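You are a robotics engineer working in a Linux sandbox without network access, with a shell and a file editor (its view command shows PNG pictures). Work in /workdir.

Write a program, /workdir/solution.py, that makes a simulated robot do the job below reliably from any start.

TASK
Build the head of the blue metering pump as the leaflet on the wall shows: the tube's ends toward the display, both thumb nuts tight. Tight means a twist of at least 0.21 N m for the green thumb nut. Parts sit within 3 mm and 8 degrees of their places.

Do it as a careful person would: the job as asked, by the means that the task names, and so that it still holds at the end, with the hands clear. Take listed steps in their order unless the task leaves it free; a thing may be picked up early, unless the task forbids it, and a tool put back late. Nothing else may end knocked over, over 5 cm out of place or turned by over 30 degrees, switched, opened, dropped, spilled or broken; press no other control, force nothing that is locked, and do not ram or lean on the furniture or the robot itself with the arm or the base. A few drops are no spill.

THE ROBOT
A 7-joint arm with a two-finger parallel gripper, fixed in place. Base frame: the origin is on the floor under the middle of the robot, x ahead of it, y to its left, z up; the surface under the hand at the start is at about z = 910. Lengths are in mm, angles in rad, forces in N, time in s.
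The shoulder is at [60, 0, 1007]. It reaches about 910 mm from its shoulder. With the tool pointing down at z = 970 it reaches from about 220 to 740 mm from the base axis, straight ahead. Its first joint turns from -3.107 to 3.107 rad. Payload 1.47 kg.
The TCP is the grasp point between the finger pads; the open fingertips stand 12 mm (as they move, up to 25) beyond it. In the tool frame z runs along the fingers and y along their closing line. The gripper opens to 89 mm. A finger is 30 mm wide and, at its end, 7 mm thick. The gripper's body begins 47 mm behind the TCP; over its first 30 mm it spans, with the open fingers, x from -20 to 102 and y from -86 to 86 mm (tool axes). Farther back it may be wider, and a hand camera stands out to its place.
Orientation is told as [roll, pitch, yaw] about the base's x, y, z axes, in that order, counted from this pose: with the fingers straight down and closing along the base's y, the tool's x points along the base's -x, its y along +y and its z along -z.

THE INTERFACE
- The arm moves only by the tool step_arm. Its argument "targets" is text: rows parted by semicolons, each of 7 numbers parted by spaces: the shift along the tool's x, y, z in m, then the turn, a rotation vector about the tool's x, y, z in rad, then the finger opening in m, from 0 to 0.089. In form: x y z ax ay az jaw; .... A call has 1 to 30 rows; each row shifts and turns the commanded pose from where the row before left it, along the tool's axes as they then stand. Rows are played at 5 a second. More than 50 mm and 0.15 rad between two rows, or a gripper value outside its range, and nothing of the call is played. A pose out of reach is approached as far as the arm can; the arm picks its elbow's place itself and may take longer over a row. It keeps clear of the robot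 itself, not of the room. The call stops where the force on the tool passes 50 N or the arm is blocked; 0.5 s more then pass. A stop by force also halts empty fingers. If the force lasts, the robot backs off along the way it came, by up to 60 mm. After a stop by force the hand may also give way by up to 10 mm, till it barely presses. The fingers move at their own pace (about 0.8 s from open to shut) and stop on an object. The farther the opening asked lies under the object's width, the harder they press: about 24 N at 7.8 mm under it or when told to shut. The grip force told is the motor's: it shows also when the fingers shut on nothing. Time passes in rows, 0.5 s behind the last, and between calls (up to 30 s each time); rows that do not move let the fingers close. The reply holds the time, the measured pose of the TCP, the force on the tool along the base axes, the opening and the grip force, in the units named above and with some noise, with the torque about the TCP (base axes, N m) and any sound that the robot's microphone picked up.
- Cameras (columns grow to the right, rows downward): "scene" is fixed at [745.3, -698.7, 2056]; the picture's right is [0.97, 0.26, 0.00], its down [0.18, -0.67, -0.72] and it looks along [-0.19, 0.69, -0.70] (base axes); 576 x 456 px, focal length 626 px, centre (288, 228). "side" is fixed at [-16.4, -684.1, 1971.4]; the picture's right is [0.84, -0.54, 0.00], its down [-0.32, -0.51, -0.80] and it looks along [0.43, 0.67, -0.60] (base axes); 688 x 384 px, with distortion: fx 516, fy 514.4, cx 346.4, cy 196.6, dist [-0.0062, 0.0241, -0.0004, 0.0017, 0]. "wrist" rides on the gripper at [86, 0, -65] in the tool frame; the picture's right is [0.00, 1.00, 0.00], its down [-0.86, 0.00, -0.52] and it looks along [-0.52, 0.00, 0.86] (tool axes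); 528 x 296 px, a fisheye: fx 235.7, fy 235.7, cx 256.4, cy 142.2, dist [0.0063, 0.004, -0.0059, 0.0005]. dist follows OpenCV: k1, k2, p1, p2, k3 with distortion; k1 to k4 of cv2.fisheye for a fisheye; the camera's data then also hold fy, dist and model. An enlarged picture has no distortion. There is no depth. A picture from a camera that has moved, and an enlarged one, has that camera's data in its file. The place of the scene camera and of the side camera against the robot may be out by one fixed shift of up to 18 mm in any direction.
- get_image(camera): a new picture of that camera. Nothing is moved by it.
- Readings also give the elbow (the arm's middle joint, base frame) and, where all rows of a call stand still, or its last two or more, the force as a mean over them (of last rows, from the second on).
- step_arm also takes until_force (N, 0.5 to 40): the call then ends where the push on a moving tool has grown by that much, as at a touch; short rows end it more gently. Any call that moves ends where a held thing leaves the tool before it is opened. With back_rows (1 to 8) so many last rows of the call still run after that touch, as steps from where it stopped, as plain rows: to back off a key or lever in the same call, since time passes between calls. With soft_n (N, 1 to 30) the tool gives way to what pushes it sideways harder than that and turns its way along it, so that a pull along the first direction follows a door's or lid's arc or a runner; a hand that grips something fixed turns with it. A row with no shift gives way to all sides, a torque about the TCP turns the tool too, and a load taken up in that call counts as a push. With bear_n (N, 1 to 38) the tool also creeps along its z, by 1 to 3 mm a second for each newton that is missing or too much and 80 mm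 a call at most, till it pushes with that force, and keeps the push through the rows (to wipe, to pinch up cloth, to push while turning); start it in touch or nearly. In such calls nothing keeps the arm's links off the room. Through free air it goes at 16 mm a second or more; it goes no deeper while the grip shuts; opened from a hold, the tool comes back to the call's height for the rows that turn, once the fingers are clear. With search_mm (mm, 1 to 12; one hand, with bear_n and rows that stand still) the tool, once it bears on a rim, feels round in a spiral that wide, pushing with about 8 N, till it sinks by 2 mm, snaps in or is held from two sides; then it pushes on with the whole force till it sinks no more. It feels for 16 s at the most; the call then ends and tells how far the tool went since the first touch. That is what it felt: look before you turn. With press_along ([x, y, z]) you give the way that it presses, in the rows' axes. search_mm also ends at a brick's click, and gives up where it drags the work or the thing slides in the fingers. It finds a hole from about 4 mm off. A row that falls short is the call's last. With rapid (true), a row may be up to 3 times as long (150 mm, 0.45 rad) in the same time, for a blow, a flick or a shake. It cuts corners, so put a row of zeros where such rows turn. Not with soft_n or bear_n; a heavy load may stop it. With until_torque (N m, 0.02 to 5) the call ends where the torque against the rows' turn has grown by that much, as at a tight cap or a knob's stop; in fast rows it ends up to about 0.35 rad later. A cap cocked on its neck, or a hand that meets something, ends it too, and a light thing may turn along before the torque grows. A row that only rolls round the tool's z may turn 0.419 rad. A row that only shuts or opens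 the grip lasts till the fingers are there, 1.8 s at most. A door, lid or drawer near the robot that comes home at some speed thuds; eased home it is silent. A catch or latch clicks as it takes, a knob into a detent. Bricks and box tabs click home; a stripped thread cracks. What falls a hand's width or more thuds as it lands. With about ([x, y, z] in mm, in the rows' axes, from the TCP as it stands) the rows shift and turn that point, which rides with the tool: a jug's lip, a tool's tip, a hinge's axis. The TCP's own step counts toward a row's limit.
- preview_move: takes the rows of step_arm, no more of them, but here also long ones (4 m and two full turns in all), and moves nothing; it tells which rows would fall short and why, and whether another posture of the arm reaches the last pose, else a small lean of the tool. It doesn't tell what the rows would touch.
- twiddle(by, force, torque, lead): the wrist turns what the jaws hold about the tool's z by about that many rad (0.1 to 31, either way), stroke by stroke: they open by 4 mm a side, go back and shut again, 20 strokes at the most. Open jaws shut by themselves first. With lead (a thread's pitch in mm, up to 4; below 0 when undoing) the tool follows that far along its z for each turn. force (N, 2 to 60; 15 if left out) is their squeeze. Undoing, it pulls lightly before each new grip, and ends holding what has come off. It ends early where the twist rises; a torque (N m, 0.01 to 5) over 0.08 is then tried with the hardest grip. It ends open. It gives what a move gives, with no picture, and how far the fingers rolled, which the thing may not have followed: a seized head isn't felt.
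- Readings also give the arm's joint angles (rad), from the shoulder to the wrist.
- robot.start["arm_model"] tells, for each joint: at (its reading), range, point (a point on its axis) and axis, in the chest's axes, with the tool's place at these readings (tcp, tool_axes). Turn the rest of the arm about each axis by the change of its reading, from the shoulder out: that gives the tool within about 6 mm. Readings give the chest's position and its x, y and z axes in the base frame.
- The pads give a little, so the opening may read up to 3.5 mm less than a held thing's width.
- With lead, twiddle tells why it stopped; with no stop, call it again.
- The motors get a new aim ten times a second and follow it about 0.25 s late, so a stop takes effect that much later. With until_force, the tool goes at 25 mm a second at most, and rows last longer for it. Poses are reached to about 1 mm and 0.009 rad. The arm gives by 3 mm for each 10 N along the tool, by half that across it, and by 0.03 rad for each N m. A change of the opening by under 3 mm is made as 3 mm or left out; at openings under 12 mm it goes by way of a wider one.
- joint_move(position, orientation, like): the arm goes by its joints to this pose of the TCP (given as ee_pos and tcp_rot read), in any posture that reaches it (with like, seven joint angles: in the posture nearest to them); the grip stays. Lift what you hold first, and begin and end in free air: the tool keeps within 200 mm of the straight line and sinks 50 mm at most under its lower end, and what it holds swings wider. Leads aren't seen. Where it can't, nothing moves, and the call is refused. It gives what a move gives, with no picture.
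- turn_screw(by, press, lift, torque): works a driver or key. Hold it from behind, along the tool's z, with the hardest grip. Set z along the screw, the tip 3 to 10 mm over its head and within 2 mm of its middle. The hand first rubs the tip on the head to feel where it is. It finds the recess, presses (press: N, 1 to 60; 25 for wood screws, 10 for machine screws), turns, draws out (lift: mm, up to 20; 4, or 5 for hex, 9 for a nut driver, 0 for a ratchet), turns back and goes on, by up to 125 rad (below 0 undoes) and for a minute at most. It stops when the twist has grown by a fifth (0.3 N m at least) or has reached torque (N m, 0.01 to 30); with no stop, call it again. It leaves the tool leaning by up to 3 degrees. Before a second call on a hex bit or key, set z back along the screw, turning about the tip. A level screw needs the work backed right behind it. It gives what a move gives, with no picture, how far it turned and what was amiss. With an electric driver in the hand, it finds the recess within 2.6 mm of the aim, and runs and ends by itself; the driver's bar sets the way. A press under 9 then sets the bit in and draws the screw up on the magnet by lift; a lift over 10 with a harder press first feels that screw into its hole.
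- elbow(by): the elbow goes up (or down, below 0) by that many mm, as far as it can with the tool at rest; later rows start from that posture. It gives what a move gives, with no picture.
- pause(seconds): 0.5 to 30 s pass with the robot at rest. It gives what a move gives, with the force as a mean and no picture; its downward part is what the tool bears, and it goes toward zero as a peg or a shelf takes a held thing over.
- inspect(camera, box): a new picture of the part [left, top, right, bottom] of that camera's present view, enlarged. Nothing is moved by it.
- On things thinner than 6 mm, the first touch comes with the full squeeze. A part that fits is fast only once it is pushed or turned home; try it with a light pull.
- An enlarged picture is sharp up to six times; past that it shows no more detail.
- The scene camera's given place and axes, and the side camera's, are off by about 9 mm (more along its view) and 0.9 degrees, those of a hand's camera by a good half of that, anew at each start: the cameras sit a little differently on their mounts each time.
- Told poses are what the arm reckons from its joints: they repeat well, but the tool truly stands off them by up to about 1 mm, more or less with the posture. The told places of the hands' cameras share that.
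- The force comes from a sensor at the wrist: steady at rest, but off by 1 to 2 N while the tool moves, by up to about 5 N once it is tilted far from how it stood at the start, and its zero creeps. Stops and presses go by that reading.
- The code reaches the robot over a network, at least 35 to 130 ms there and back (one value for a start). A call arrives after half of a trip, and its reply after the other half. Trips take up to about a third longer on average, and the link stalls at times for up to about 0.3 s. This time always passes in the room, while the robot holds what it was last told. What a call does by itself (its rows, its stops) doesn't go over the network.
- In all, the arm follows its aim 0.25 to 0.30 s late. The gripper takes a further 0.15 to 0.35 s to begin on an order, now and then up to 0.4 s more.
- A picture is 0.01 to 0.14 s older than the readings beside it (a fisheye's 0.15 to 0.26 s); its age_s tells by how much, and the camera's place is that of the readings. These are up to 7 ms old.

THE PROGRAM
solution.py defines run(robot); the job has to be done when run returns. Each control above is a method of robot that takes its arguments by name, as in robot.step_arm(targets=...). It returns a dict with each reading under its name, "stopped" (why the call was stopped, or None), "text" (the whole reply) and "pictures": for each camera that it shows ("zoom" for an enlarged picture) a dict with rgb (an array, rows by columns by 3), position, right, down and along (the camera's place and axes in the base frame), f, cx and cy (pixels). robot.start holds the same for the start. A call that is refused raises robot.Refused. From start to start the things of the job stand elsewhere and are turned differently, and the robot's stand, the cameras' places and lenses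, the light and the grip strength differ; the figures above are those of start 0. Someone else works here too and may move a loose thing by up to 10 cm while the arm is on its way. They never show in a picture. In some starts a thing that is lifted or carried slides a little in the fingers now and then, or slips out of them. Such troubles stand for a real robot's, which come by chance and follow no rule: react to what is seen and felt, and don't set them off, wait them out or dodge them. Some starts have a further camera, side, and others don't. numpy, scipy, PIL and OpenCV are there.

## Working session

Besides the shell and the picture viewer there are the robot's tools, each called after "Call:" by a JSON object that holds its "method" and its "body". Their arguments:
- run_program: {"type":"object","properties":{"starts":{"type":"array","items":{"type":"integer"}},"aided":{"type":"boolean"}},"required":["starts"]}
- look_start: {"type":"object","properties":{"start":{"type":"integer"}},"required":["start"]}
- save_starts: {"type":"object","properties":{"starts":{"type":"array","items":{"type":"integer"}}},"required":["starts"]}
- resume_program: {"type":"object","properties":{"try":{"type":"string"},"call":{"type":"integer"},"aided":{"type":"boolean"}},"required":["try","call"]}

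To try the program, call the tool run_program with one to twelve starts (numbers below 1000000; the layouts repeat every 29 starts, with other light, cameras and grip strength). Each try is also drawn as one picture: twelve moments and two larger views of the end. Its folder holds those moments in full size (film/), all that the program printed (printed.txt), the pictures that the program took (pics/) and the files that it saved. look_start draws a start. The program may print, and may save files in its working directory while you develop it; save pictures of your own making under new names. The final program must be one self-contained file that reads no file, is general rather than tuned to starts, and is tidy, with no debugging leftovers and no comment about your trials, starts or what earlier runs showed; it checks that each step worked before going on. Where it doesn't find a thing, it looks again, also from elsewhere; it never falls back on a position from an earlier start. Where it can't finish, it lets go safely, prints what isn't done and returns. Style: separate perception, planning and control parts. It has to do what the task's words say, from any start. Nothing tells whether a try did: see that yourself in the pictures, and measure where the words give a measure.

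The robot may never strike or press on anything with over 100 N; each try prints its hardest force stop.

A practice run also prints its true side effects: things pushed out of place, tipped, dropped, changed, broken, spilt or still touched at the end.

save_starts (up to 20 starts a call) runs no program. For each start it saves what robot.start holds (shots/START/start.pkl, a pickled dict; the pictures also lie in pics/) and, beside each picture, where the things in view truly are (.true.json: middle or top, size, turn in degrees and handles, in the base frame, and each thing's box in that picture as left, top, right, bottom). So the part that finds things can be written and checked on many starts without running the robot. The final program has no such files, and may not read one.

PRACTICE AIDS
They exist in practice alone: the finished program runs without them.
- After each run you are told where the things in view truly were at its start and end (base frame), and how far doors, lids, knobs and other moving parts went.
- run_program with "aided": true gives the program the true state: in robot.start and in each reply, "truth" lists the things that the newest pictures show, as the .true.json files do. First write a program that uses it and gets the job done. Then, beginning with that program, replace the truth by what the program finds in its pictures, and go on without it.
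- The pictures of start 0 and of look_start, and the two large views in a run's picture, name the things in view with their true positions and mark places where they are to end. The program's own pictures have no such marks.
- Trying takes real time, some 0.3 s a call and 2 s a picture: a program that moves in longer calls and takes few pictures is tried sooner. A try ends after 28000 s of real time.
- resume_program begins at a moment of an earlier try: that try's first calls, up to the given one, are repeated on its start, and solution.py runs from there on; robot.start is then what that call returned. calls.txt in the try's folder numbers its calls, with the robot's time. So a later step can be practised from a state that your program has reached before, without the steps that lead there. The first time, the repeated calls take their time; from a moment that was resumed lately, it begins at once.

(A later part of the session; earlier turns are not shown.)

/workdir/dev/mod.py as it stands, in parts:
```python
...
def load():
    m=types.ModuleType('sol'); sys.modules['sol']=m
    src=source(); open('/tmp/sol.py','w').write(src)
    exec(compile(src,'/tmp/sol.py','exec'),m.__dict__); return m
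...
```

Call:
{"method": "run_program", "body": {"starts": [86,82,94,95,96,97,98,99,100,101,103,106]}}

```text
start 86: the program ran to its end; ended at 321 s after 189 calls; force stops 0; side effects: none; picture: runs/056_start86/film.png
truly, at the start (base frame, mm): yellow pump rotor middle [138.0, 500.0, 924.0], turned -41.0 degrees; pump roller middle [531.0, 373.0, 919.0], turned -165.0 degrees; pump roller middle [396.0, 409.0, 919.0], turned -129.0 degrees; pump roller middle [436.0, 391.0, 919.0], turned 145.0 degrees; pump roller middle [422.0, 478.0, 919.0], turned -52.0 degrees; red tube cassette middle [173.0, 674.0, 925.0], turned 161.0 degrees; clear pump cover middle [314.0, 781.0, 931.0], turned -45.0 degrees; green thumb nut middle [319.0, 465.0, 918.0], turned -13.0 degrees; green thumb nut middle [335.0, 300.0, 918.0], turned 147.0 degrees
truly, at the end (base frame, mm): yellow pump rotor middle [350.0, 590.0, 992.0], turned -44.0 degrees; pump roller middle [365.0, 575.0, 997.0], turned -179.0 degrees; pump roller middle [334.0, 606.0, 997.0], turned 10.0 degrees; pump roller middle [335.0, 575.0, 997.0], turned 167.0 degrees; pump roller middle [365.0, 606.0, 997.0], turned -31.0 degrees; red tube cassette middle [351.0, 591.0, 993.0], turned -45.0 degrees; clear pump cover middle [314.0, 781.0, 931.0], turned -45.0 degrees; green thumb nut middle [319.0, 465.0, 918.0], turned -13.0 degrees; green thumb nut middle [335.0, 300.0, 918.0], turned 147.0 degrees; metering pump middle [350.0, 591.0, 971.0], turned -45.0 degrees; medium measuring cylinder middle [544.0, 729.0, 1010.0], turned -45.0 degrees; dirty beaker middle [615.0, 417.0, 946.0], turned 15.0 degrees; cover rest middle [314.0, 781.0, 919.0], turned -45.0 degrees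; kitchen scale tare button middle [388.0, 834.0, 929.0], slid to -0.0 (shut 0.0, open 2.0); reagent bottle cap middle [664.0, 821.0, 1040.0], turned -53.0 degrees
truly, parts that move: kitchen scale tare button slides from 0 (shut) to 2 (open) mm: -0 at the start, -0 to -0 on the way, -0 at the end
cassette: it lay badly, so it was first laid anew | Not done: cover, thumb nut, thumb nut. | Traceback (most recent call last): | TypeError: 'NoneType' object is not subscriptable | CRASH

start 82: the program ran to its end; ended at 469 s after 280 calls; force stops 0; side effects: none; picture: runs/056_start82/film.png
truly, at the start (base frame, mm): yellow pump rotor middle [64.0, 567.0, 924.0], turned -127.0 degrees; pump roller middle [307.0, 516.0, 919.0], turned 91.0 degrees; pump roller middle [266.0, 473.0, 919.0], turned -9.0 degrees; pump roller middle [194.0, 468.0, 919.0], turned -82.0 degrees; pump roller middle [90.0, 624.0, 919.0], turned 155.0 degrees; red tube cassette middle [-15.0, 673.0, 925.0], turned -99.0 degrees; clear pump cover middle [145.0, 788.0, 931.0], turned -55.0 degrees; green thumb nut middle [452.0, 520.0, 918.0], turned 100.0 degrees; green thumb nut middle [127.0, 490.0, 918.0], turned 80.0 degrees; metering pump middle [244.0, 626.0, 971.0], turned -45.0 degrees; cover rest middle [145.0, 788.0, 919.0], turned -55.0 degrees
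truly, at the end (base frame, mm): 
truly, parts that move: kitchen scale tare button slides from 0 (shut) to 2 (open) mm: -0 at the start, -0 to -0 on the way, -0 at the end; top wide drawer slides from 0 (shut) to 420 (open) mm: 0 at the start, 0 to 0 on the way, 0 at the end
thumb nut: it slipped out of the fingers | thumb nut: it lay badly, so it was first laid anew | thumb nut: the fingers met something beside it | thumb nut: the hand was stopped on its way | thumb nut: the hand was stopped on its way | thumb nut: the hand was stopped on its way | thumb nut: the hand was stopped on its way | thumb nut: the hand was stopped on its way | thumb nut: the hand was stopped on its way | Not done: thumb nut, thumb nut.

start 94: the program ran to its end; ended at 914 s after 446 calls; force stops 0; side effects: none; picture: runs/056_start94/film.png
truly, at the start (base frame, mm): yellow pump rotor middle [337.0, 422.0, 924.0], turned -147.0 degrees; pump roller middle [549.0, 82.0, 919.0], turned -166.0 degrees; pump roller middle [351.0, 113.0, 919.0], turned -87.0 degrees; pump roller middle [473.0, 137.0, 919.0], turned 104.0 degrees; pump roller middle [333.0, 152.0, 919.0], turned 137.0 degrees; red tube cassette middle [476.0, 461.0, 925.0], turned -96.0 degrees; clear pump cover middle [604.0, 438.0, 931.0], turned -77.0 degrees; green thumb nut middle [402.0, 281.0, 918.0], turned -59.0 degrees; green thumb nut middle [650.0, 217.0, 918.0], turned -106.0 degrees; dirty beaker middle [580.0, -40.0, 946.0], turned -30.0 degrees
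truly, at the end (base frame, mm): yellow pump rotor middle [515.0, 270.0, 992.0], turned 179.0 degrees; pump roller middle [516.0, 292.0, 997.0], turned -134.0 degrees; pump roller middle [515.0, 248.0, 997.0], turned -26.0 degrees; pump roller middle [537.0, 270.0, 997.0], turned 105.0 degrees; pump roller middle [494.0, 270.0, 997.0], turned 103.0 degrees; red tube cassette middle [516.0, 270.0, 993.0], turned -90.0 degrees; clear pump cover middle [515.0, 271.0, 1011.0], turned -90.0 degrees; green thumb nut middle [515.0, 217.0, 1022.0], turned -72.0 degrees; green thumb nut middle [515.0, 323.0, 1022.0], turned -113.0 degrees; metering pump middle [515.0, 270.0, 971.0], turned -90.0 degrees; cover rest middle [604.0, 438.0, 919.0], turned -77.0 degrees; medium measuring cylinder middle [750.0, 230.0, 1010.0], turned -90.0 degrees; kitchen scale tare button middle [714.0, 415.0, 929.0], slid to -0.0 (shut 0.0, open 2.0); leaflet middle [945.0, 385.0, 1285.0], turned -90.0 degrees; kitchen scale middle [800.0, 470.0, 919.0], turned -90.0 degrees; reagent bottle cap middle [900.0, 210.0, 1040.0], turned -98.0 degrees
truly, parts that move: kitchen scale tare button slides from 0 (shut) to 2 (open) mm: -0 at the start, -0 to -0 on the way, -0 at the end
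The pump head is built.

start 95: the program ran to its end; ended at 911 s after 451 calls; force stops 0; side effects: none; picture: runs/056_start95/film.png
truly, at the start (base frame, mm): yellow pump rotor middle [333.0, 249.0, 924.0], turned 72.0 degrees; pump roller middle [330.0, 136.0, 919.0], turned -150.0 degrees; pump roller middle [460.0, 52.0, 919.0], turned -143.0 degrees; pump roller middle [351.0, 178.0, 919.0], turned 173.0 degrees; pump roller middle [548.0, 18.0, 919.0], turned -65.0 degrees; red tube cassette middle [473.0, 427.0, 925.0], turned 10.0 degrees; clear pump cover middle [614.0, 354.0, 931.0], turned -108.0 degrees; green thumb nut middle [611.0, -8.0, 918.0], turned 45.0 degrees; green thumb nut middle [392.0, 116.0, 918.0], turned -168.0 degrees; dirty beaker middle [580.0, -140.0, 946.0], turned -30.0 degrees; metering pump middle [515.0, 170.0, 971.0], turned -90.0 degrees
truly, at the end (base frame, mm): yellow pump rotor middle [516.0, 170.0, 992.0], turned 89.0 degrees; pump roller middle [515.0, 148.0, 997.0], turned -151.0 degrees; pump roller middle [538.0, 170.0, 997.0], turned -141.0 degrees; pump roller middle [494.0, 170.0, 997.0], turned 169.0 degrees; pump roller middle [516.0, 192.0, 997.0], turned -69.0 degrees; red tube cassette middle [517.0, 170.0, 993.0], turned -90.0 degrees; clear pump cover middle [516.0, 170.0, 1011.0], turned -90.0 degrees; green thumb nut middle [516.0, 223.0, 1022.0], turned 31.0 degrees; green thumb nut middle [516.0, 117.0, 1022.0], turned 174.0 degrees; metering pump middle [516.0, 170.0, 971.0], turned -90.0 degrees; medium measuring cylinder middle [750.0, 130.0, 1010.0], turned -90.0 degrees; cover rest middle [614.0, 354.0, 919.0], turned -108.0 degrees; kitchen scale tare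 button middle [714.0, 315.0, 929.0], slid to -0.0 (shut 0.0, open 2.0); leaflet middle [945.0, 285.0, 1285.0], turned -90.0 degrees; kitchen scale middle [800.0, 370.0, 919.0], turned -90.0 degrees; reagent bottle cap middle [900.0, 110.0, 1040.0], turned -98.0 degrees
truly, parts that move: kitchen scale tare button slides from 0 (shut) to 2 (open) mm: -0 at the start, -0 to -0 on the way, -0 at the end
The pump head is built.

start 96: the program ran to its end; ended at 907 s after 452 calls; force stops 0; side effects: none; picture: runs/056_start96/film.png
truly, at the start (base frame, mm): yellow pump rotor middle [302.0, 310.0, 924.0], turned 98.0 degrees; pump roller middle [382.0, -96.0, 919.0], turned -11.0 degrees; pump roller middle [316.0, 6.0, 919.0], turned -180.0 degrees; pump roller middle [403.0, 192.0, 919.0], turned -141.0 degrees; pump roller middle [357.0, 67.0, 919.0], turned -172.0 degrees; red tube cassette middle [462.0, 312.0, 925.0], turned -149.0 degrees; clear pump cover middle [594.0, 346.0, 931.0], turned -93.0 degrees; green thumb nut middle [368.0, -155.0, 918.0], turned 120.0 degrees; green thumb nut middle [334.0, -48.0, 918.0], turned 154.0 degrees; metering pump middle [515.0, 120.0, 971.0], turned -90.0 degrees
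truly, at the end (base frame, mm): yellow pump rotor middle [515.0, 120.0, 992.0], turned 90.0 degrees; pump roller middle [515.0, 97.0, 997.0], turned -16.0 degrees; pump roller middle [493.0, 119.0, 997.0], turned 180.0 degrees; pump roller middle [537.0, 120.0, 997.0], turned 156.0 degrees; pump roller middle [515.0, 142.0, 997.0], turned -169.0 degrees; red tube cassette middle [516.0, 120.0, 993.0], turned -90.0 degrees; clear pump cover middle [515.0, 119.0, 1011.0], turned -90.0 degrees; green thumb nut middle [515.0, 173.0, 1022.0], turned 124.0 degrees; green thumb nut middle [515.0, 67.0, 1022.0], turned 142.0 degrees; metering pump middle [515.0, 120.0, 971.0], turned -90.0 degrees; medium measuring cylinder middle [750.0, 80.0, 1010.0], turned -90.0 degrees; cover rest middle [594.0, 346.0, 919.0], turned -93.0 degrees; kitchen scale tare button middle [714.0, 265.0, 929.0], slid to -0.0 (shut 0.0, open 2.0); leaflet middle [945.0, 235.0, 1285.0], turned -90.0 degrees; kitchen scale middle [800.0, 320.0, 919.0], turned -90.0 degrees; reagent bottle cap middle [900.0, 60.0, 1040.0], turned -98.0 degrees
truly, parts that move: kitchen scale tare button slides from 0 (shut) to 2 (open) mm: -0 at the start, -0 to -0 on the way, -0 at the end; top wide drawer slides from 0 (shut) to 420 (open) mm: 0 at the start, 0 to 0 on the way, 0 at the end; middle wide drawer slides from 0 (shut) to 420 (open) mm: 0 at the start, 0 to 0 on the way, 0 at the end
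The pump head is built.

start 97: the program ran to its end; ended at 954 s after 464 calls; force stops 0; side effects: none; picture: runs/056_start97/film.png
truly, at the start (base frame, mm): yellow pump rotor middle [236.0, 372.0, 924.0], turned 145.0 degrees; pump roller middle [485.0, 58.0, 919.0], turned 71.0 degrees; pump roller middle [341.0, 88.0, 919.0], turned 92.0 degrees; pump roller middle [369.0, -41.0, 919.0], turned -126.0 degrees; pump roller middle [291.0, 97.0, 919.0], turned 170.0 degrees; red tube cassette middle [372.0, 359.0, 925.0], turned 22.0 degrees; clear pump cover middle [523.0, 383.0, 931.0], turned -90.0 degrees; green thumb nut middle [586.0, 138.0, 918.0], turned -11.0 degrees; green thumb nut middle [292.0, 189.0, 918.0], turned 176.0 degrees
truly, at the end (base frame, mm): yellow pump rotor middle [466.0, 170.0, 992.0], turned -180.0 degrees; pump roller middle [487.0, 170.0, 997.0], turned 68.0 degrees; pump roller middle [466.0, 192.0, 997.0], turned -177.0 degrees; pump roller middle [466.0, 148.0, 997.0], turned -130.0 degrees; pump roller middle [443.0, 170.0, 997.0], turned 174.0 degrees; red tube cassette middle [466.0, 169.0, 993.0], turned -90.0 degrees; clear pump cover middle [466.0, 170.0, 1011.0], turned -90.0 degrees; green thumb nut middle [466.0, 117.0, 1022.0], turned -25.0 degrees; green thumb nut middle [466.0, 223.0, 1022.0], turned 162.0 degrees; metering pump middle [466.0, 170.0, 971.0], turned -90.0 degrees; medium measuring cylinder middle [700.0, 130.0, 1010.0], turned -90.0 degrees; cover rest middle [523.0, 383.0, 919.0], turned -90.0 degrees; kitchen scale tare button middle [664.0, 315.0, 929.0], slid to -0.0 (shut 0.0, open 2.0); leaflet middle [895.0, 285.0, 1285.0], turned -90.0 degrees; kitchen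 scale middle [750.0, 370.0, 919.0], turned -90.0 degrees; reagent bottle cap middle [850.0, 110.0, 1040.0], turned -98.0 degrees
truly, parts that move: kitchen scale tare button slides from 0 (shut) to 2 (open) mm: -0 at the start, -0 to -0 on the way, -0 at the end
The pump head is built.

start 98: the program ran to its end; ended at 1229 s after 639 calls; force stops 0; side effects: none; picture: runs/056_start98/film.png
truly, at the start (base frame, mm): yellow pump rotor middle [318.0, 333.0, 924.0], turned -162.0 degrees; pump roller middle [363.0, 94.0, 919.0], turned -23.0 degrees; pump roller middle [394.0, 146.0, 919.0], turned -21.0 degrees; pump roller middle [454.0, 102.0, 919.0], turned -55.0 degrees; pump roller middle [480.0, -18.0, 919.0], turned -19.0 degrees; red tube cassette middle [463.0, 389.0, 925.0], turned 83.0 degrees; clear pump cover middle [611.0, 436.0, 931.0], turned -94.0 degrees; green thumb nut middle [505.0, 100.0, 918.0], turned 22.0 degrees; green thumb nut middle [409.0, -3.0, 918.0], turned -66.0 degrees; dirty beaker middle [580.0, -90.0, 946.0], turned -30.0 degrees; metering pump middle [515.0, 220.0, 971.0], turned -90.0 degrees
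truly, at the end (base frame, mm): yellow pump rotor middle [516.0, 220.0, 992.0], turned 180.0 degrees; pump roller middle [494.0, 220.0, 997.0], turned -17.0 degrees; pump roller middle [516.0, 242.0, 997.0], turned -82.0 degrees; pump roller middle [537.0, 220.0, 997.0], turned -52.0 degrees; pump roller middle [516.0, 198.0, 997.0], turned -12.0 degrees; red tube cassette middle [517.0, 220.0, 993.0], turned -90.0 degrees; clear pump cover middle [515.0, 219.0, 1011.0], turned -90.0 degrees; green thumb nut middle [515.0, 167.0, 1022.0], turned 10.0 degrees; green thumb nut middle [515.0, 273.0, 1022.0], turned -108.0 degrees; metering pump middle [515.0, 220.0, 971.0], turned -90.0 degrees; medium measuring cylinder middle [750.0, 180.0, 1010.0], turned -90.0 degrees; cover rest middle [611.0, 436.0, 919.0], turned -94.0 degrees; kitchen scale tare button middle [714.0, 365.0, 929.0], slid to -0.0 (shut 0.0, open 2.0); leaflet middle [945.0, 335.0, 1285.0], turned -90.0 degrees; kitchen scale middle [800.0, 420.0, 919.0], turned -90.0 degrees; reagent bottle cap middle [900.0, 160.0, 1040.0], turned -98.0 degrees
truly, parts that move: kitchen scale tare button slides from 0 (shut) to 2 (open) mm: -0 at the start, -0 to -0 on the way, -0 at the end
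roller: it slipped out of the fingers | cassette: it slipped out of the fingers | thumb nut: it slipped out of the fingers | thumb nut: it lay badly, so it was first laid anew | The pump head is built.

start 99: the program ran to its end; ended at 937 s after 456 calls; force stops 0; side effects: none; picture: runs/056_start99/film.png
truly, at the start (base frame, mm): yellow pump rotor middle [360.0, 188.0, 924.0], turned -126.0 degrees; pump roller middle [458.0, 238.0, 919.0], turned -73.0 degrees; pump roller middle [506.0, -61.0, 919.0], turned 66.0 degrees; pump roller middle [437.0, -7.0, 919.0], turned 65.0 degrees; pump roller middle [360.0, 54.0, 919.0], turned 146.0 degrees; red tube cassette middle [492.0, 366.0, 925.0], turned 77.0 degrees; clear pump cover middle [612.0, 309.0, 931.0], turned -82.0 degrees; green thumb nut middle [692.0, 170.0, 918.0], turned -152.0 degrees; green thumb nut middle [653.0, 64.0, 918.0], turned 69.0 degrees; metering pump middle [515.0, 120.0, 971.0], turned -90.0 degrees
truly, at the end (base frame, mm): yellow pump rotor middle [515.0, 120.0, 992.0], turned -89.0 degrees; pump roller middle [537.0, 120.0, 997.0], turned -78.0 degrees; pump roller middle [515.0, 97.0, 997.0], turned 71.0 degrees; pump roller middle [515.0, 141.0, 997.0], turned 67.0 degrees; pump roller middle [493.0, 119.0, 997.0], turned 144.0 degrees; red tube cassette middle [516.0, 120.0, 993.0], turned -90.0 degrees; clear pump cover middle [516.0, 121.0, 1011.0], turned -90.0 degrees; green thumb nut middle [515.0, 173.0, 1022.0], turned -161.0 degrees; green thumb nut middle [515.0, 67.0, 1022.0], turned 63.0 degrees; metering pump middle [515.0, 120.0, 971.0], turned -90.0 degrees; medium measuring cylinder middle [750.0, 80.0, 1010.0], turned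 -90.0 degrees; cover rest middle [612.0, 309.0, 919.0], turned -82.0 degrees; kitchen scale tare button middle [714.0, 265.0, 929.0], slid to -0.0 (shut 0.0, open 2.0); leaflet middle [945.0, 235.0, 1285.0], turned -90.0 degrees; kitchen scale middle [800.0, 320.0, 919.0], turned -90.0 degrees; reagent bottle cap middle [900.0, 60.0, 1040.0], turned -98.0 degrees
truly, parts that move: kitchen scale tare button slides from 0 (shut) to 2 (open) mm: -0 at the start, -0 to -0 on the way, -0 at the end; top wide drawer slides from 0 (shut) to 420 (open) mm: 0 at the start, 0 to 0 on the way, 0 at the end; middle wide drawer slides from 0 (shut) to 420 (open) mm: 0 at the start, 0 to 0 on the way, 0 at the end
The pump head is built.

start 100: the program ran to its end; ended at 909 s after 454 calls; force stops 0; side effects: none; picture: runs/056_start100/film.png
truly, at the start (base frame, mm): yellow pump rotor middle [277.0, 109.0, 924.0], turned -106.0 degrees; pump roller middle [404.0, 76.0, 919.0], turned -127.0 degrees; pump roller middle [351.0, 282.0, 919.0], turned -109.0 degrees; pump roller middle [269.0, 240.0, 919.0], turned 165.0 degrees; pump roller middle [372.0, -18.0, 919.0], turned 8.0 degrees; red tube cassette middle [326.0, 446.0, 925.0], turned -3.0 degrees; clear pump cover middle [558.0, 433.0, 931.0], turned -82.0 degrees; green thumb nut middle [610.0, 295.0, 918.0], turned 59.0 degrees; green thumb nut middle [318.0, -30.0, 918.0], turned -39.0 degrees; metering pump middle [465.0, 220.0, 971.0], turned -90.0 degrees; medium measuring cylinder middle [700.0, 180.0, 1010.0], turned -90.0 degrees; dirty beaker middle [530.0, -90.0, 946.0], turned -30.0 degrees
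truly, at the end (base frame, mm): yellow pump rotor middle [465.0, 219.0, 992.0], turned -91.0 degrees; pump roller middle [466.0, 241.0, 997.0], turned -132.0 degrees; pump roller middle [487.0, 219.0, 997.0], turned -165.0 degrees; pump roller middle [443.0, 220.0, 997.0], turned 165.0 degrees; pump roller middle [465.0, 198.0, 997.0], turned 72.0 degrees; red tube cassette middle [466.0, 220.0, 993.0], turned -91.0 degrees; clear pump cover middle [465.0, 220.0, 1011.0], turned -90.0 degrees; green thumb nut middle [465.0, 167.0, 1022.0], turned 44.0 degrees; green thumb nut middle [465.0, 273.0, 1022.0], turned -55.0 degrees; metering pump middle [465.0, 220.0, 971.0], turned -90.0 degrees; medium measuring cylinder middle [700.0, 180.0, 1010.0], turned -90.0 degrees; cover rest middle [558.0, 433.0, 919.0], turned -82.0 degrees; kitchen scale tare button middle [664.0, 365.0, 929.0], slid to -0.0 (shut 0.0, open 2.0); leaflet middle [895.0, 335.0, 1285.0], turned -90.0 degrees; kitchen scale middle [750.0, 420.0, 919.0], turned -90.0 degrees; reagent bottle cap middle [850.0, 160.0, 1040.0], turned -98.0 degrees
truly, parts that move: kitchen scale tare button slides from 0 (shut) to 2 (open) mm: -0 at the start, -0 to -0 on the way, -0 at the end
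The pump head is built.

start 101: the program ran to its end; ended at 992 s after 500 calls; force stops 0; side effects: none; picture: runs/056_start101/film.png
truly, at the start (base frame, mm): yellow pump rotor middle [385.0, 332.0, 924.0], turned -137.0 degrees; pump roller middle [331.0, -18.0, 919.0], turned -139.0 degrees; pump roller middle [368.0, -72.0, 919.0], turned 53.0 degrees; pump roller middle [511.0, -180.0, 919.0], turned -33.0 degrees; pump roller middle [334.0, 33.0, 919.0], turned -11.0 degrees; red tube cassette middle [330.0, 143.0, 925.0], turned 84.0 degrees; clear pump cover middle [597.0, 323.0, 931.0], turned -78.0 degrees; green thumb nut middle [752.0, 8.0, 918.0], turned 87.0 degrees; green thumb nut middle [674.0, -48.0, 918.0], turned -134.0 degrees; metering pump middle [515.0, 120.0, 971.0], turned -90.0 degrees; cover rest middle [597.0, 323.0, 919.0], turned -78.0 degrees; medium measuring cylinder middle [750.0, 80.0, 1010.0], turned -90.0 degrees; dirty beaker middle [580.0, -190.0, 946.0], turned -30.0 degrees
truly, at the end (base frame, mm): yellow pump rotor middle [515.0, 120.0, 992.0], turned -90.0 degrees; pump roller middle [516.0, 142.0, 997.0], turned -146.0 degrees; pump roller middle [493.0, 120.0, 997.0], turned 47.0 degrees; pump roller middle [515.0, 98.0, 997.0], turned -97.0 degrees; pump roller middle [537.0, 120.0, 997.0], turned -18.0 degrees; red tube cassette middle [516.0, 120.0, 993.0], turned -90.0 degrees; clear pump cover middle [515.0, 119.0, 1011.0], turned -90.0 degrees; green thumb nut middle [515.0, 173.0, 1022.0], turned 71.0 degrees; green thumb nut middle [515.0, 67.0, 1022.0], turned -149.0 degrees; metering pump middle [515.0, 120.0, 971.0], turned -90.0 degrees; medium measuring cylinder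 middle [750.0, 80.0, 1010.0], turned -90.0 degrees; cover rest middle [597.0, 323.0, 919.0], turned -78.0 degrees; kitchen scale tare button middle [714.0, 265.0, 929.0], slid to -0.0 (shut 0.0, open 2.0); leaflet middle [945.0, 235.0, 1285.0], turned -90.0 degrees; kitchen scale middle [800.0, 320.0, 919.0], turned -90.0 degrees; reagent bottle cap middle [900.0, 60.0, 1040.0], turned -98.0 degrees
truly, parts that move: kitchen scale tare button slides from 0 (shut) to 2 (open) mm: -0 at the start, -0 to -0 on the way, -0 at the end
roller: it is not between the fingers | The pump head is built.

start 103: the program ran to its end; ended at 908 s after 456 calls; force stops 0; side effects: none; picture: runs/056_start103/film.png
truly, at the start (base frame, mm): yellow pump rotor middle [160.0, 558.0, 924.0], turned 70.0 degrees; pump roller middle [309.0, 158.0, 919.0], turned -45.0 degrees; pump roller middle [306.0, 278.0, 919.0], turned -81.0 degrees; pump roller middle [442.0, 385.0, 919.0], turned -96.0 degrees; pump roller middle [215.0, 481.0, 919.0], turned -156.0 degrees; red tube cassette middle [202.0, 350.0, 925.0], turned 159.0 degrees; clear pump cover middle [246.0, 670.0, 931.0], turned -51.0 degrees; green thumb nut middle [548.0, 445.0, 918.0], turned 96.0 degrees; green thumb nut middle [482.0, 300.0, 918.0], turned 137.0 degrees; metering pump middle [350.0, 449.0, 971.0], turned -45.0 degrees
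truly, at the end (base frame, mm): yellow pump rotor middle [350.0, 449.0, 992.0], turned 134.0 degrees; pump roller middle [365.0, 433.0, 997.0], turned -59.0 degrees; pump roller middle [335.0, 433.0, 997.0], turned -90.0 degrees; pump roller middle [366.0, 465.0, 997.0], turned -116.0 degrees; pump roller middle [335.0, 464.0, 997.0], turned -180.0 degrees; red tube cassette middle [351.0, 449.0, 993.0], turned -45.0 degrees; clear pump cover middle [351.0, 449.0, 1011.0], turned -45.0 degrees; green thumb nut middle [313.0, 487.0, 1022.0], turned 103.0 degrees; green thumb nut middle [388.0, 411.0, 1022.0], turned 134.0 degrees; metering pump middle [350.0, 449.0, 971.0], turned -45.0 degrees; medium measuring cylinder middle [544.0, 587.0, 1010.0], turned -45.0 degrees; cover rest middle [246.0, 670.0, 919.0], turned -51.0 degrees; kitchen scale tare button middle [388.0, 692.0, 929.0], slid to -0.0 (shut 0.0, open 2.0); leaflet middle [572.0, 834.0, 1285.0], turned -45.0 degrees; kitchen scale middle [410.0, 792.0, 919.0], turned -45.0 degrees; reagent bottle cap middle [665.0, 679.0, 1040.0], turned -53.0 degrees
truly, parts that move: kitchen scale tare button slides from 0 (shut) to 2 (open) mm: -0 at the start, -0 to -0 on the way, -0 at the end; top wide drawer slides from 0 (shut) to 420 (open) mm: 0 at the start, 0 to 0 on the way, 0 at the end; middle wide drawer slides from 0 (shut) to 420 (open) mm: 0 at the start, 0 to 0 on the way, 0 at the end
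The pump head is built.

start 106: the program ran to its end; ended at 919 s after 453 calls; force stops 0; side effects: none; picture: runs/056_start106/film.png
truly, at the start (base frame, mm): yellow pump rotor middle [334.0, 81.0, 924.0], turned -114.0 degrees; pump roller middle [540.0, 183.0, 919.0], turned 163.0 degrees; pump roller middle [414.0, -80.0, 919.0], turned 147.0 degrees; pump roller middle [419.0, -37.0, 919.0], turned -154.0 degrees; pump roller middle [334.0, -139.0, 919.0], turned -66.0 degrees; red tube cassette middle [357.0, 238.0, 925.0], turned 162.0 degrees; clear pump cover middle [603.0, 282.0, 931.0], turned -107.0 degrees; green thumb nut middle [544.0, -73.0, 918.0], turned 110.0 degrees; green thumb nut middle [654.0, 14.0, 918.0], turned 29.0 degrees; metering pump middle [515.0, 70.0, 971.0], turned -90.0 degrees
truly, at the end (base frame, mm): yellow pump rotor middle [514.0, 70.0, 992.0], turned -90.0 degrees; pump roller middle [537.0, 70.0, 997.0], turned 156.0 degrees; pump roller middle [492.0, 70.0, 997.0], turned 146.0 degrees; pump roller middle [515.0, 92.0, 997.0], turned -149.0 degrees; pump roller middle [514.0, 48.0, 997.0], turned -69.0 degrees; red tube cassette middle [515.0, 70.0, 993.0], turned -90.0 degrees; clear pump cover middle [514.0, 69.0, 1011.0], turned -90.0 degrees; green thumb nut middle [515.0, 17.0, 1022.0], turned 101.0 degrees; green thumb nut middle [515.0, 123.0, 1022.0], turned 6.0 degrees; metering pump middle [515.0, 70.0, 971.0], turned -90.0 degrees; medium measuring cylinder middle [750.0, 30.0, 1010.0], turned -90.0 degrees; cover rest middle [603.0, 282.0, 919.0], turned -107.0 degrees; kitchen scale tare button middle [714.0, 215.0, 929.0], slid to -0.0 (shut 0.0, open 2.0); leaflet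 middle [945.0, 185.0, 1285.0], turned -90.0 degrees; kitchen scale middle [800.0, 270.0, 919.0], turned -90.0 degrees; reagent bottle cap middle [900.0, 10.0, 1040.0], turned -98.0 degrees
truly, parts that move: kitchen scale tare button slides from 0 (shut) to 2 (open) mm: -0 at the start, -0 to -0 on the way, -0 at the end
The pump head is built.
```

```bash
cd /workdir/runs; tail -22 056_start86/log.txt | cut -c1-200 | head -24; echo; sed -n '/install thumb nut/,$p' 056_start82/log.txt | cut -c1-260 | head -60
```

```text
    assembler.build()
    ~~~~~~~~~~~~~~~^^
  File "solution.py", line 1483, in build
    self.install(step)
    ~~~~~~~~~~~~^^^^^^
  File "solution.py", line 1787, in g
    return f(self,*a,**k)
  File "solution.py", line 1596, in install
    grip = self.reach_for(part, seat)
  File "solution.py", line 1628, in reach_for
    else plan_transfer(self.scene, part, seat.pose, tried))
         ~~~~~~~~~~~~~^^^^^^^^^^^^^^^^^^^^^^^^^^^^^^^^^^^^
  File "solution.py", line 1772, in g
    m=show(out,*a,**k)
  File "solution.py", line 1814, in <lambda>
    _wrap_fn('plan_transfer',lambda o,scene,part,seat,tried: f"hand={_p(part.pose@o.hand)} roll={slant_of(part.pose@o.hand)[1]:.2f} wind={winding(part.pose@o.hand):.2f} slack={slack(part.pose@o.hand):
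                                                                                                                                                                                                        
  File "solution.py", line 1744, in _p
    def _p(T): return f"[{T[0,3]:.1f} {T[1,3]:.1f} {T[2,3]:.1f} y{np.degrees(yaw_of(T)):.0f} l{np.degrees(slant_of(T)[0]):.0f}]"
                          ~^^^^^
TypeError: 'NoneType' object is not subscriptable
CRASH

#159 t=259.9 install thumb nut at [244.5 614.2 1067.2 y-45 l26]
  #159 plan_transfer: hand=[126.9 487.0 939.7 y-90 l9] roll=0.00 wind=0.14 slack=228 room=15.0 seat=[281.0 585.0 1043.9 y-105 l9]
  #162 identify: thumb nut off=[ 0.56 -0.62] at [127.51 490.12 917.78] tilt=0 agree=0.93
  #165 refine: thumb nut off=[-0.05 -0.18  0.  ] agree=0.76
#166 t=273.8 insert thumb nut at [127.6 486.3 940.1 y-90 l9]
  #167 t=277.9 step  STOP=stopped in row 14: the held thing left the tool  [223.4, 526.3, 1032.4] w=17.6 F=[0.5, 0.7, -0.6]
thumb nut: it slipped out of the fingers
#167 t=277.9 let_go  at [223.4 526.3 1032.4 y-105 l9]
#168 t=280.0 survey  at [223.3 525.9 1209.6 y-105 l9]
  #203 calibrate: mount=[ 2.25  1.06 -0.17  0.53  0.41 -0.11]
  #203 map_bench: pump [243.9 626.0 977.8 y45 l-0] thu[451.5 520.1 917.7 y-0 l0]; thu[186.9 567.7 917.7 y0 l-0]
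#203 t=313.8 install thumb nut at [229.5 578.4 1123.7 y3 l-0]
  #203 plan_transfer: hand=[173.4 554.3 940.5 y-135 l26] roll=0.00 wind=-0.58 slack=213 room=12.5 seat=[271.9 572.1 1044.5 y-120 l26]
  #206 identify: thumb nut off=[0.2  0.34] at [187.05 568.07 917.75] tilt=180 agree=0.75
  #206 plan_righting: hand=[173.4 560.2 938.4 y30 l-9] wind=2.29 room=5.0 land=[120.2 523.9 938.4 y-30 l-9] wind=1.16 room=15.0
  #210 identify: thumb nut off=[-0.24  0.17] at [186.81 568.24 917.85] tilt=180 agree=0.78
  #213 refine: thumb nut off=[0.27 0.22 0.23] agree=0.68
#214 t=367.4 set_down  at [173.4 560.7 938.8 y30 l-9]
thumb nut: it lay badly, so it was first laid anew
#217 t=376.4 let_go  at [120.4 523.9 938.9 y-30 l-8]
#218 t=379.0 survey  at [118.6 513.3 1209.6 y-30 l-9]
  #253 calibrate: mount=[ 2.08  1.05  0.06  0.53  0.4  -0.07]
  #253 map_bench: pump [243.8 626.2 977.5 y45 l-0] thu[451.7 520.8 917.5 y0 l-0]; thu[133.2 516.8 917.5 y0 l-0]
#253 t=415.0 install thumb nut at [229.2 578.1 1124.0 y3 l-0]
  #253 plan_transfer: hand=[129.9 514.9 939.5 y-150 l9] roll=-0.00 wind=-0.91 slack=187 room=15.0 seat=[278.6 586.0 1043.5 y-135 l9]
  #256 identify: thumb nut off=[ 0.47 -0.1 ] at [133.66 516.66 917.54] tilt=180 agree=0.87
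  #256 plan_righting: hand=[127.4 520.3 939.7 y150 l43] wind=-1.97 room=15.0 land=[116.8 526.4 940.3 y-30 l-32] wind=1.15 room=15.0
  #259 identify: thumb nut off=[0.07 0.15] at [133.73 516.81 917.49] tilt=180 agree=0.88
  #261 t=455.2 step until_force=6 STOP=stopped in row 9: the arm was blocked (arm near the robot's body)  [127.7, 520.5, 950.4] w=40.0 F=[1.6, -0.5, -1.6]
thumb nut: the fingers met something beside it
#261 t=455.2 let_go  at [127.7 520.5 950.4 y150 l43]
  #262 t=455.8 step  STOP=stopped in row 1: the arm was blocked (arm near the robot's body)  [127.6, 520.4, 950.2] w=40.0 F=[1.6, -0.4, -1.6]
#262 t=455.8 survey  at [127.6 520.4 950.2 y150 l43]
  #263 t=456.7 elbo  STOP=None  [127.6, 520.5, 950.2] w=40.0 F=[1.8, -0.4, -1.4]
  #264 t=457.4 step  STOP=stopped in row 1: the arm was blocked (arm near the robot's body)  [127.6, 520.5, 950.2] w=61.1 F=[2.0, -0.5, -1.6]
thumb nut: the hand was stopped on its way
#264 t=457.4 let_go  at [127.6 520.5 950.2 y150 l43]
  #265 t=458.0 step  STOP=stopped in row 1: the arm was blocked (arm near the robot's body)  [127.7, 520.5, 950.3] w=88.3 F=[1.9, -0.3, -1.8]
#265 t=458.0 survey  at [127.7 520.5 950.3 y150 l43]
  #266 t=458.9 elbo  STOP=None  [127.6, 520.5, 950.2] w=88.3 F=[2.0, -0.5, -1.7]
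  #267 t=459.8 step  STOP=stopped in row 1: the arm was blocked (arm near the robot's body)  [127.7, 520.4, 950.0] w=88.3 F=[2.0, -0.5, -1.5]
thumb nut: the hand was stopped on its way
#267 t=459.8 let_go  at [127.7 520.4 950.0 y150 l43]
  #268 t=460.5 step  STOP=stopped in row 1: the arm was blocked (arm near the robot's body)  [127.7, 520.4, 950.0] w=88.3 F=[2.0, -0.4, -1.5]
#268 t=460.5 survey  at [127.7 520.4 950.0 y150 l43]
  #269 t=461.4 elbo  STOP=None  [127.7, 520.5, 950.2] w=88.3 F=[1.8, -0.7, -1.6]
  #270 t=462.1 step  STOP=stopped in row 1: the arm was blocked (arm near the robot's body)  [127.7, 520.4, 950.2] w=88.3 F=[1.9, -0.4, -1.6]
thumb nut: the hand was stopped on its way
#270 t=462.1 let_go  at [127.7 520.4 950.2 y150 l43]
  #271 t=462.7 step  STOP=stopped in row 1: the arm was blocked (arm near the robot's body)  [127.7, 520.5, 950.2] w=88.3 F=[1.6, -0.4, -1.8]
#271 t=462.7 survey  at [127.7 520.5 950.2 y150 l43]
  #272 t=463.6 elbo  STOP=None  [127.7, 520.5, 950.2] w=88.3 F=[1.9, -0.3, -1.7]
  #273 t=464.3 step  STOP=stopped in row 1: the arm was blocked (arm near the robot's body)  [127.7, 520.4, 950.2] w=88.3 F=[1.8, -0.4, -1.4]
thumb nut: the hand was stopped on its way
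#273 t=464.3 let_go  at [127.7 520.4 950.2 y150 l43]
  #274 t=464.9 step  STOP=stopped in row 1: the arm was blocked (arm near the robot's body)  [127.7, 520.5, 950.2] w=88.3 F=[1.9, -0.6, -1.8]
#274 t=464.9 survey  at [127.7 520.5 950.2 y150 l43]
  #275 t=465.8 elbo  STOP=None  [127.7, 520.5, 950.2] w=88.3 F=[1.8, -0.4, -1.7]
  #276 t=466.5 step  STOP=stopped in row 1: the arm was blocked (arm near the robot's body)  [127.7, 520.5, 950.2] w=88.3 F=[1.8, -0.6, -1.5]
thumb nut: the hand was stopped on its way
```

View /workdir/runs/056_start82/film.png

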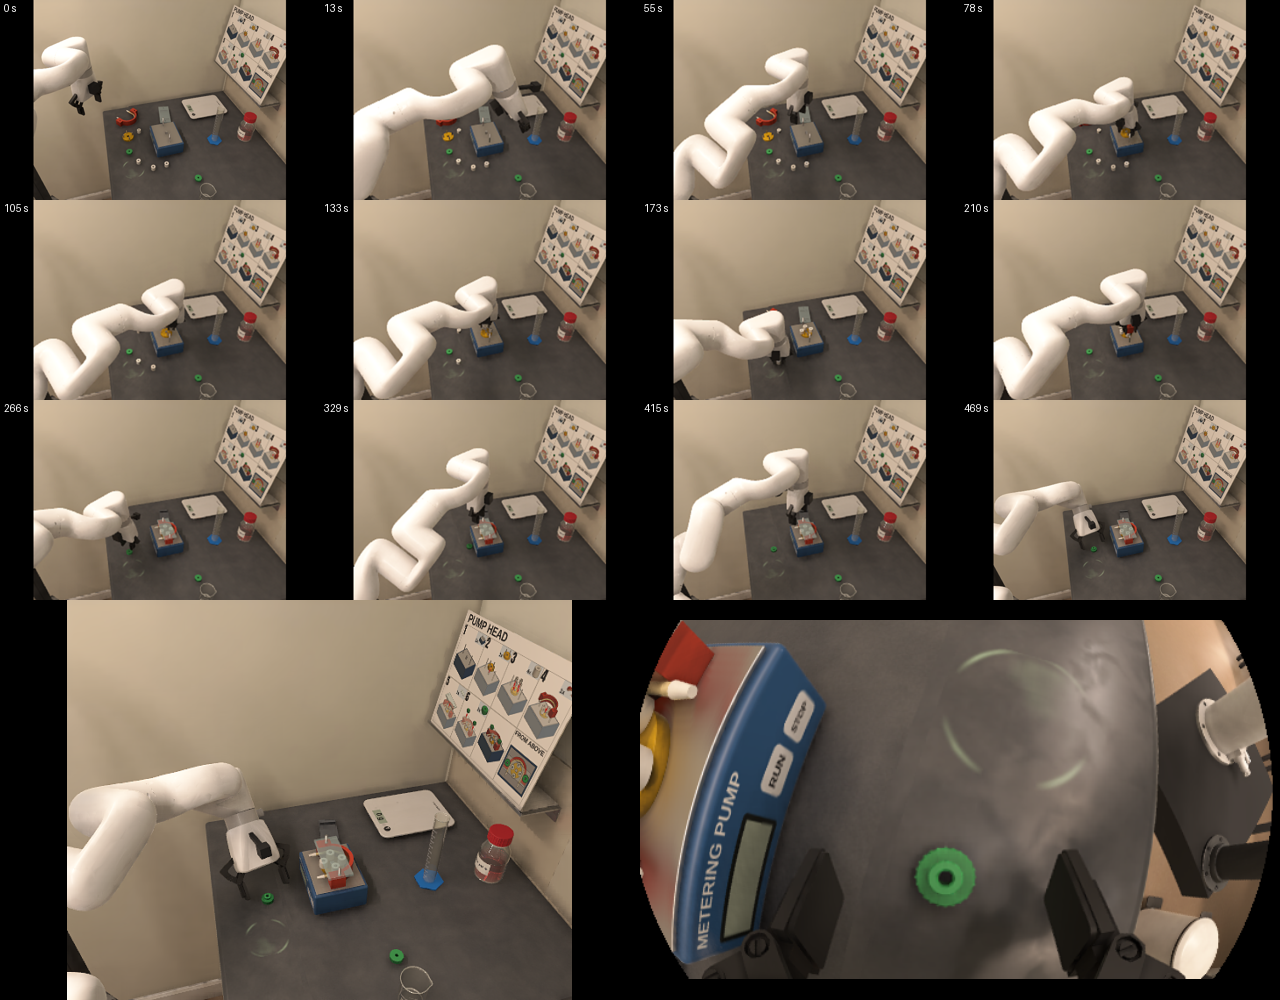

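```bash
cd /workdir/runs; awk '$1>=203 && $1<=264' 056_start82/joints.txt | cut -c1-200; grep -l "near the robot" */log.txt | tr '\n' ' '; grep -h "near the robot" 0[0-4]*/joints.txt 05[0-5]*/joints.txt | cut -c1-170 | head; python3 - <<'EOF'
import pickle,glob
f=sorted(glob.glob('/workdir/shots/*/start.pkl'))[0]
s=pickle.load(open(f,'rb')); 
for j in s['arm_model']['joints'] if 'joints' in s['arm_model'] else [s['arm_model']]: print(j)
EOF
```

```text
204 step [229.6, 578.4, 1123.7] [0.0, 0.0, 0.044] [0.949, 0.714, 0.845, 0.702, -0.538, 1.873, -1.705] [155.0, 199.9, 1205.9] 39.7 
205 step [173.2, 554.3, 987.0] [0.0, 0.45, -2.358] [0.641, 0.115, 0.833, 2.012, -0.538, 0.759, 1.012] [91.7, 71.9, 1294.1] 39.7 
207 step [173.2, 554.3, 986.9] [0.0, 0.45, -2.358] [0.642, 0.115, 0.833, 2.012, -0.538, 0.759, 1.012] [91.7, 71.9, 1294.1] 39.7 
208 step [173.7, 560.3, 1059.5] [-0.003, -0.146, 0.527] [0.572, 0.438, 1.1, 1.47, -0.525, 1.414, -1.979] [156.9, 117.8, 1262.1] 39.7 
209 step [173.5, 559.9, 984.3] [0.0, -0.15, 0.525] [0.52, 0.473, 1.101, 1.667, -0.586, 1.223, -1.911] [171.2, 117.9, 1257.0] 39.7 
211 step [173.2, 559.9, 980.1] [0.0, -0.15, 0.525] [0.522, 0.476, 1.098, 1.674, -0.59, 1.215, -1.908] [172.0, 118.0, 1256.0] 39.7 
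212 step [173.3, 560.7, 938.6] [0.0, -0.148, 0.525] [0.538, 0.517, 1.059, 1.744, -0.641, 1.126, -1.866] [180.0, 125.1, 1249.1] 39.7 
214 step [173.4, 560.7, 938.8] [0.0, -0.15, 0.522] [0.539, 0.517, 1.058, 1.742, -0.641, 1.126, -1.864] [180.0, 125.1, 1249.1] 28.0 
215 step [120.1, 523.2, 963.1] [0.002, -0.148, -0.524] [0.737, 0.365, 0.908, 1.726, -0.428, 1.295, -0.857] [132.0, 121.0, 1268.9] 28.0 
216 step [120.3, 523.9, 938.9] [0.002, -0.148, -0.524] [0.744, 0.391, 0.892, 1.766, -0.454, 1.241, -0.834] [136.8, 126.0, 1265.1] 28.0 
217 step [120.4, 523.9, 938.9] [0.002, -0.148, -0.524] [0.744, 0.391, 0.892, 1.766, -0.454, 1.241, -0.834] [136.8, 126.0, 1265.1] 40.0 
218 step [118.6, 513.3, 1209.6] [0.002, -0.149, -0.522] [1.162, 0.539, 0.836, 0.67, -0.583, 2.133, -0.981] [96.0, 181.1, 1240.0] 40.0 
219 step [207.5, 500.5, 1237.7] [0.002, 0.602, -1.857] [0.312, -0.363, 0.756, 1.751, 0.391, 1.073, -0.257] [-16.0, 13.1, 1293.9] 88.8 
221 step [188.1, 414.2, 1239.5] [-0.002, 0.651, -1.876] [0.454, -0.681, 0.494, 2.016, 0.548, 1.131, -0.398] [-84.1, -42.9, 1263.9] 88.8 
224 step [199.2, 379.3, 1239.3] [-0.002, 0.201, -1.918] [0.346, -0.374, 0.609, 1.583, 0.269, 1.667, -0.229] [-12.9, 6.0, 1295.1] 88.8 
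227 step [354.8, 375.5, 1239.2] [0.002, 0.248, -2.241] [0.222, -0.101, 0.621, 1.412, 0.07, 1.564, -0.044] [66.1, 33.2, 1302.9] 88.8 
230 step [420.4, 492.2, 1239.4] [-0.001, 0.401, -2.199] [0.454, 0.344, 0.712, 1.018, -0.281, 1.454, 0.124] [167.0, 91.0, 1270.0] 88.8 
233 step [356.0, 521.2, 1239.2] [0.0, 0.902, -2.091] [0.298, -0.195, 0.689, 1.855, 0.258, 0.541, -0.169] [34.1, 26.9, 1302.1] 88.8 
236 step [250.6, 624.3, 1238.5] [0.0, 0.801, -1.862] [0.433, 0.133, 0.913, 1.532, -0.176, 0.73, 0.099] [107.0, 67.0, 1293.0] 88.8 
239 step [106.7, 594.8, 1238.9] [0.0, 0.899, -1.649] [0.485, -0.264, 0.894, 1.852, 0.426, 0.578, -0.283] [2.2, 15.1, 1298.1] 88.8 
242 step [100.2, 575.3, 1239.2] [0.003, 0.349, -1.641] [0.714, 0.337, 1.107, 1.105, -0.387, 1.525, 0.192] [119.0, 114.0, 1276.1] 88.8 
245 step [54.3, 453.2, 1239.3] [-0.005, 0.4, -1.566] [0.445, -0.496, 0.756, 1.679, 0.483, 1.449, -0.342] [-51.1, -12.9, 1282.9] 88.8 
248 step [228.7, 577.8, 1123.8] [0.002, 0.002, 2.532] [-1.443, -0.803, 1.965, 0.684, 0.791, 1.943, 1.63] [79.1, 229.0, 1195.9] 88.8 
250 step [229.2, 578.1, 1124.0] [0.0, 0.0, -1.855] [-1.47, -0.756, 2.121, 0.7, 0.667, 1.902, -0.234] [82.0, 224.0, 1202.1] 88.8 
252 step [229.2, 578.1, 1124.0] [0.0, 0.0, 0.044] [-1.539, -0.691, 2.377, 0.716, 0.478, 1.855, -2.075] [90.0, 216.8, 1209.0] 88.8 
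254 step [229.2, 578.1, 1124.0] [0.0, 0.0, 0.044] [-1.539, -0.691, 2.377, 0.716, 0.478, 1.855, -2.075] [88.9, 216.9, 1208.9] 40.0 
255 step [130.1, 514.7, 984.7] [0.0, 0.148, -2.621] [-0.391, -0.414, 1.703, 1.899, 0.339, 1.101, 0.684] [-34.9, 95.1, 1272.9] 40.0 
257 step [130.1, 514.8, 984.9] [0.0, 0.148, -2.621] [-0.391, -0.414, 1.703, 1.899, 0.339, 1.101, 0.684] [-34.9, 95.1, 1272.9] 40.0 
258 step [127.6, 520.5, 985.5] [0.002, 0.752, 2.62] [-1.14, -0.555, 2.733, 1.381, -0.412, 1.672, 2.175] [-2.9, 185.9, 1231.1] 40.0 
260 step [127.8, 520.7, 982.1] [0.002, 0.752, 2.62] [-1.138, -0.557, 2.731, 1.386, -0.41, 1.663, 2.176] [-2.9, 187.0, 1229.9] 40.0 
261 step [127.7, 520.5, 950.4] [0.0, 0.752, 2.618] [-1.122, -0.581, 2.71, 1.443, -0.389, 1.592, 2.204] [-7.0, 190.0, 1226.1] 40.0 stopped in row 9: the arm was blocked (arm near the robot's body); the
262 step [127.6, 520.4, 950.2] [0.002, 0.752, 2.62] [-1.122, -0.581, 2.71, 1.445, -0.389, 1.592, 2.204] [-6.9, 191.2, 1225.8] 40.0 stopped in row 1: the arm was blocked (arm near the robot's body); th
263 elbo [127.6, 520.5, 950.2] [0.002, 0.752, 2.62] [-1.122, -0.581, 2.71, 1.443, -0.389, 1.592, 2.204] [-6.9, 189.8, 1226.0] 40.0  out of reach, approached as far as the arm can: row 1
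264 step [127.6, 520.5, 950.2] [0.002, 0.752, 2.62] [-1.122, -0.581, 2.71, 1.443, -0.389, 1.592, 2.204] [-6.9, 189.8, 1226.0] 61.1 stopped in row 1: the arm was blocked (arm near the robot's body); th
050_start24/log.txt 056_start82/log.txt 129 step [-31.4, 608.1, 998.6] [0.0, 0.152, -1.728] [-0.958, -0.419, 2.578, 1.506, 0.199, 1.133, 0.19] [-9.0, 147.0, 1257.1] 45.6 stopped in row 3: the arm was blocked (a
130 step [-31.1, 608.2, 1050.5] [-0.005, 0.164, -1.73] [-0.939, -0.41, 2.527, 1.384, 0.211, 1.257, 0.187] [-8.2, 144.0, 1259.2] 45.6 stopped in row 3: the arm was blocked
{'at': [-0.6908, -0.25464, 0.22829, 1.38806, 0.06301, 2.00085, 2.69776], 'range': [[-3.05433, 3.05433], [-2.02458, 2.05949], [-3.05433, 3.05433], [-0.05236, 3.15905], [-3.05433, 3.05433], [-1.65806, 3.10669], [-3.05433, 3.05433]], 'point': [[60.0, 0.0, 0.0], [60.0, 0.0, 0.0], [3.1, 47.0, 283.6], [48.8, 24.7, 296.4], [303.0, -90.6, 509.6], [303.0, -90.6, 509.6], [371.6, -123.2, 412.6]], 'axis': [[0.0, 0.0, 1.0], [0.6371, 0.7708, 0.0], [-0.1942, 0.1605, 0.9678], [0.4518, 0.8903, -0.057], [0.821, -0.3899, 0.4171], [0.4289, 0.9034, 0.0003], [0.0003, 0.0001, -1.0]], 'slides': [False, False, False, False, False, False, False], 'tcp': [371.7, -123.2, 262.8], 'tool_axes': [[-1.0, -0.0006, -0.0003], [-0.0006, 1.0, 0.0001], [0.0003, 0.0001, -1.0]]}
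```

```bash
cd /workdir; ls runs/056_start82/film | head -20; python3 - <<'EOF'
import cv2,numpy as np
a=cv2.imread('start0/pics/000_scene.png'); b=cv2.imread('start0/pics/000_side.png')
M=np.zeros((456,576+688,3),np.uint8); M[:,:576]=cv2.resize(a,(576,456)); M[:384,576:]=cv2.resize(b,(688,384)); cv2.imwrite('/tmp/a.png',M)
EOF
```

```text
00_0s.png
01_13s.png
02_55s.png
03_78s.png
04_105s.png
05_133s.png
06_173s.png
07_210s.png
08_266s.png
09_329s.png
10_415s.png
11_469s.png
```

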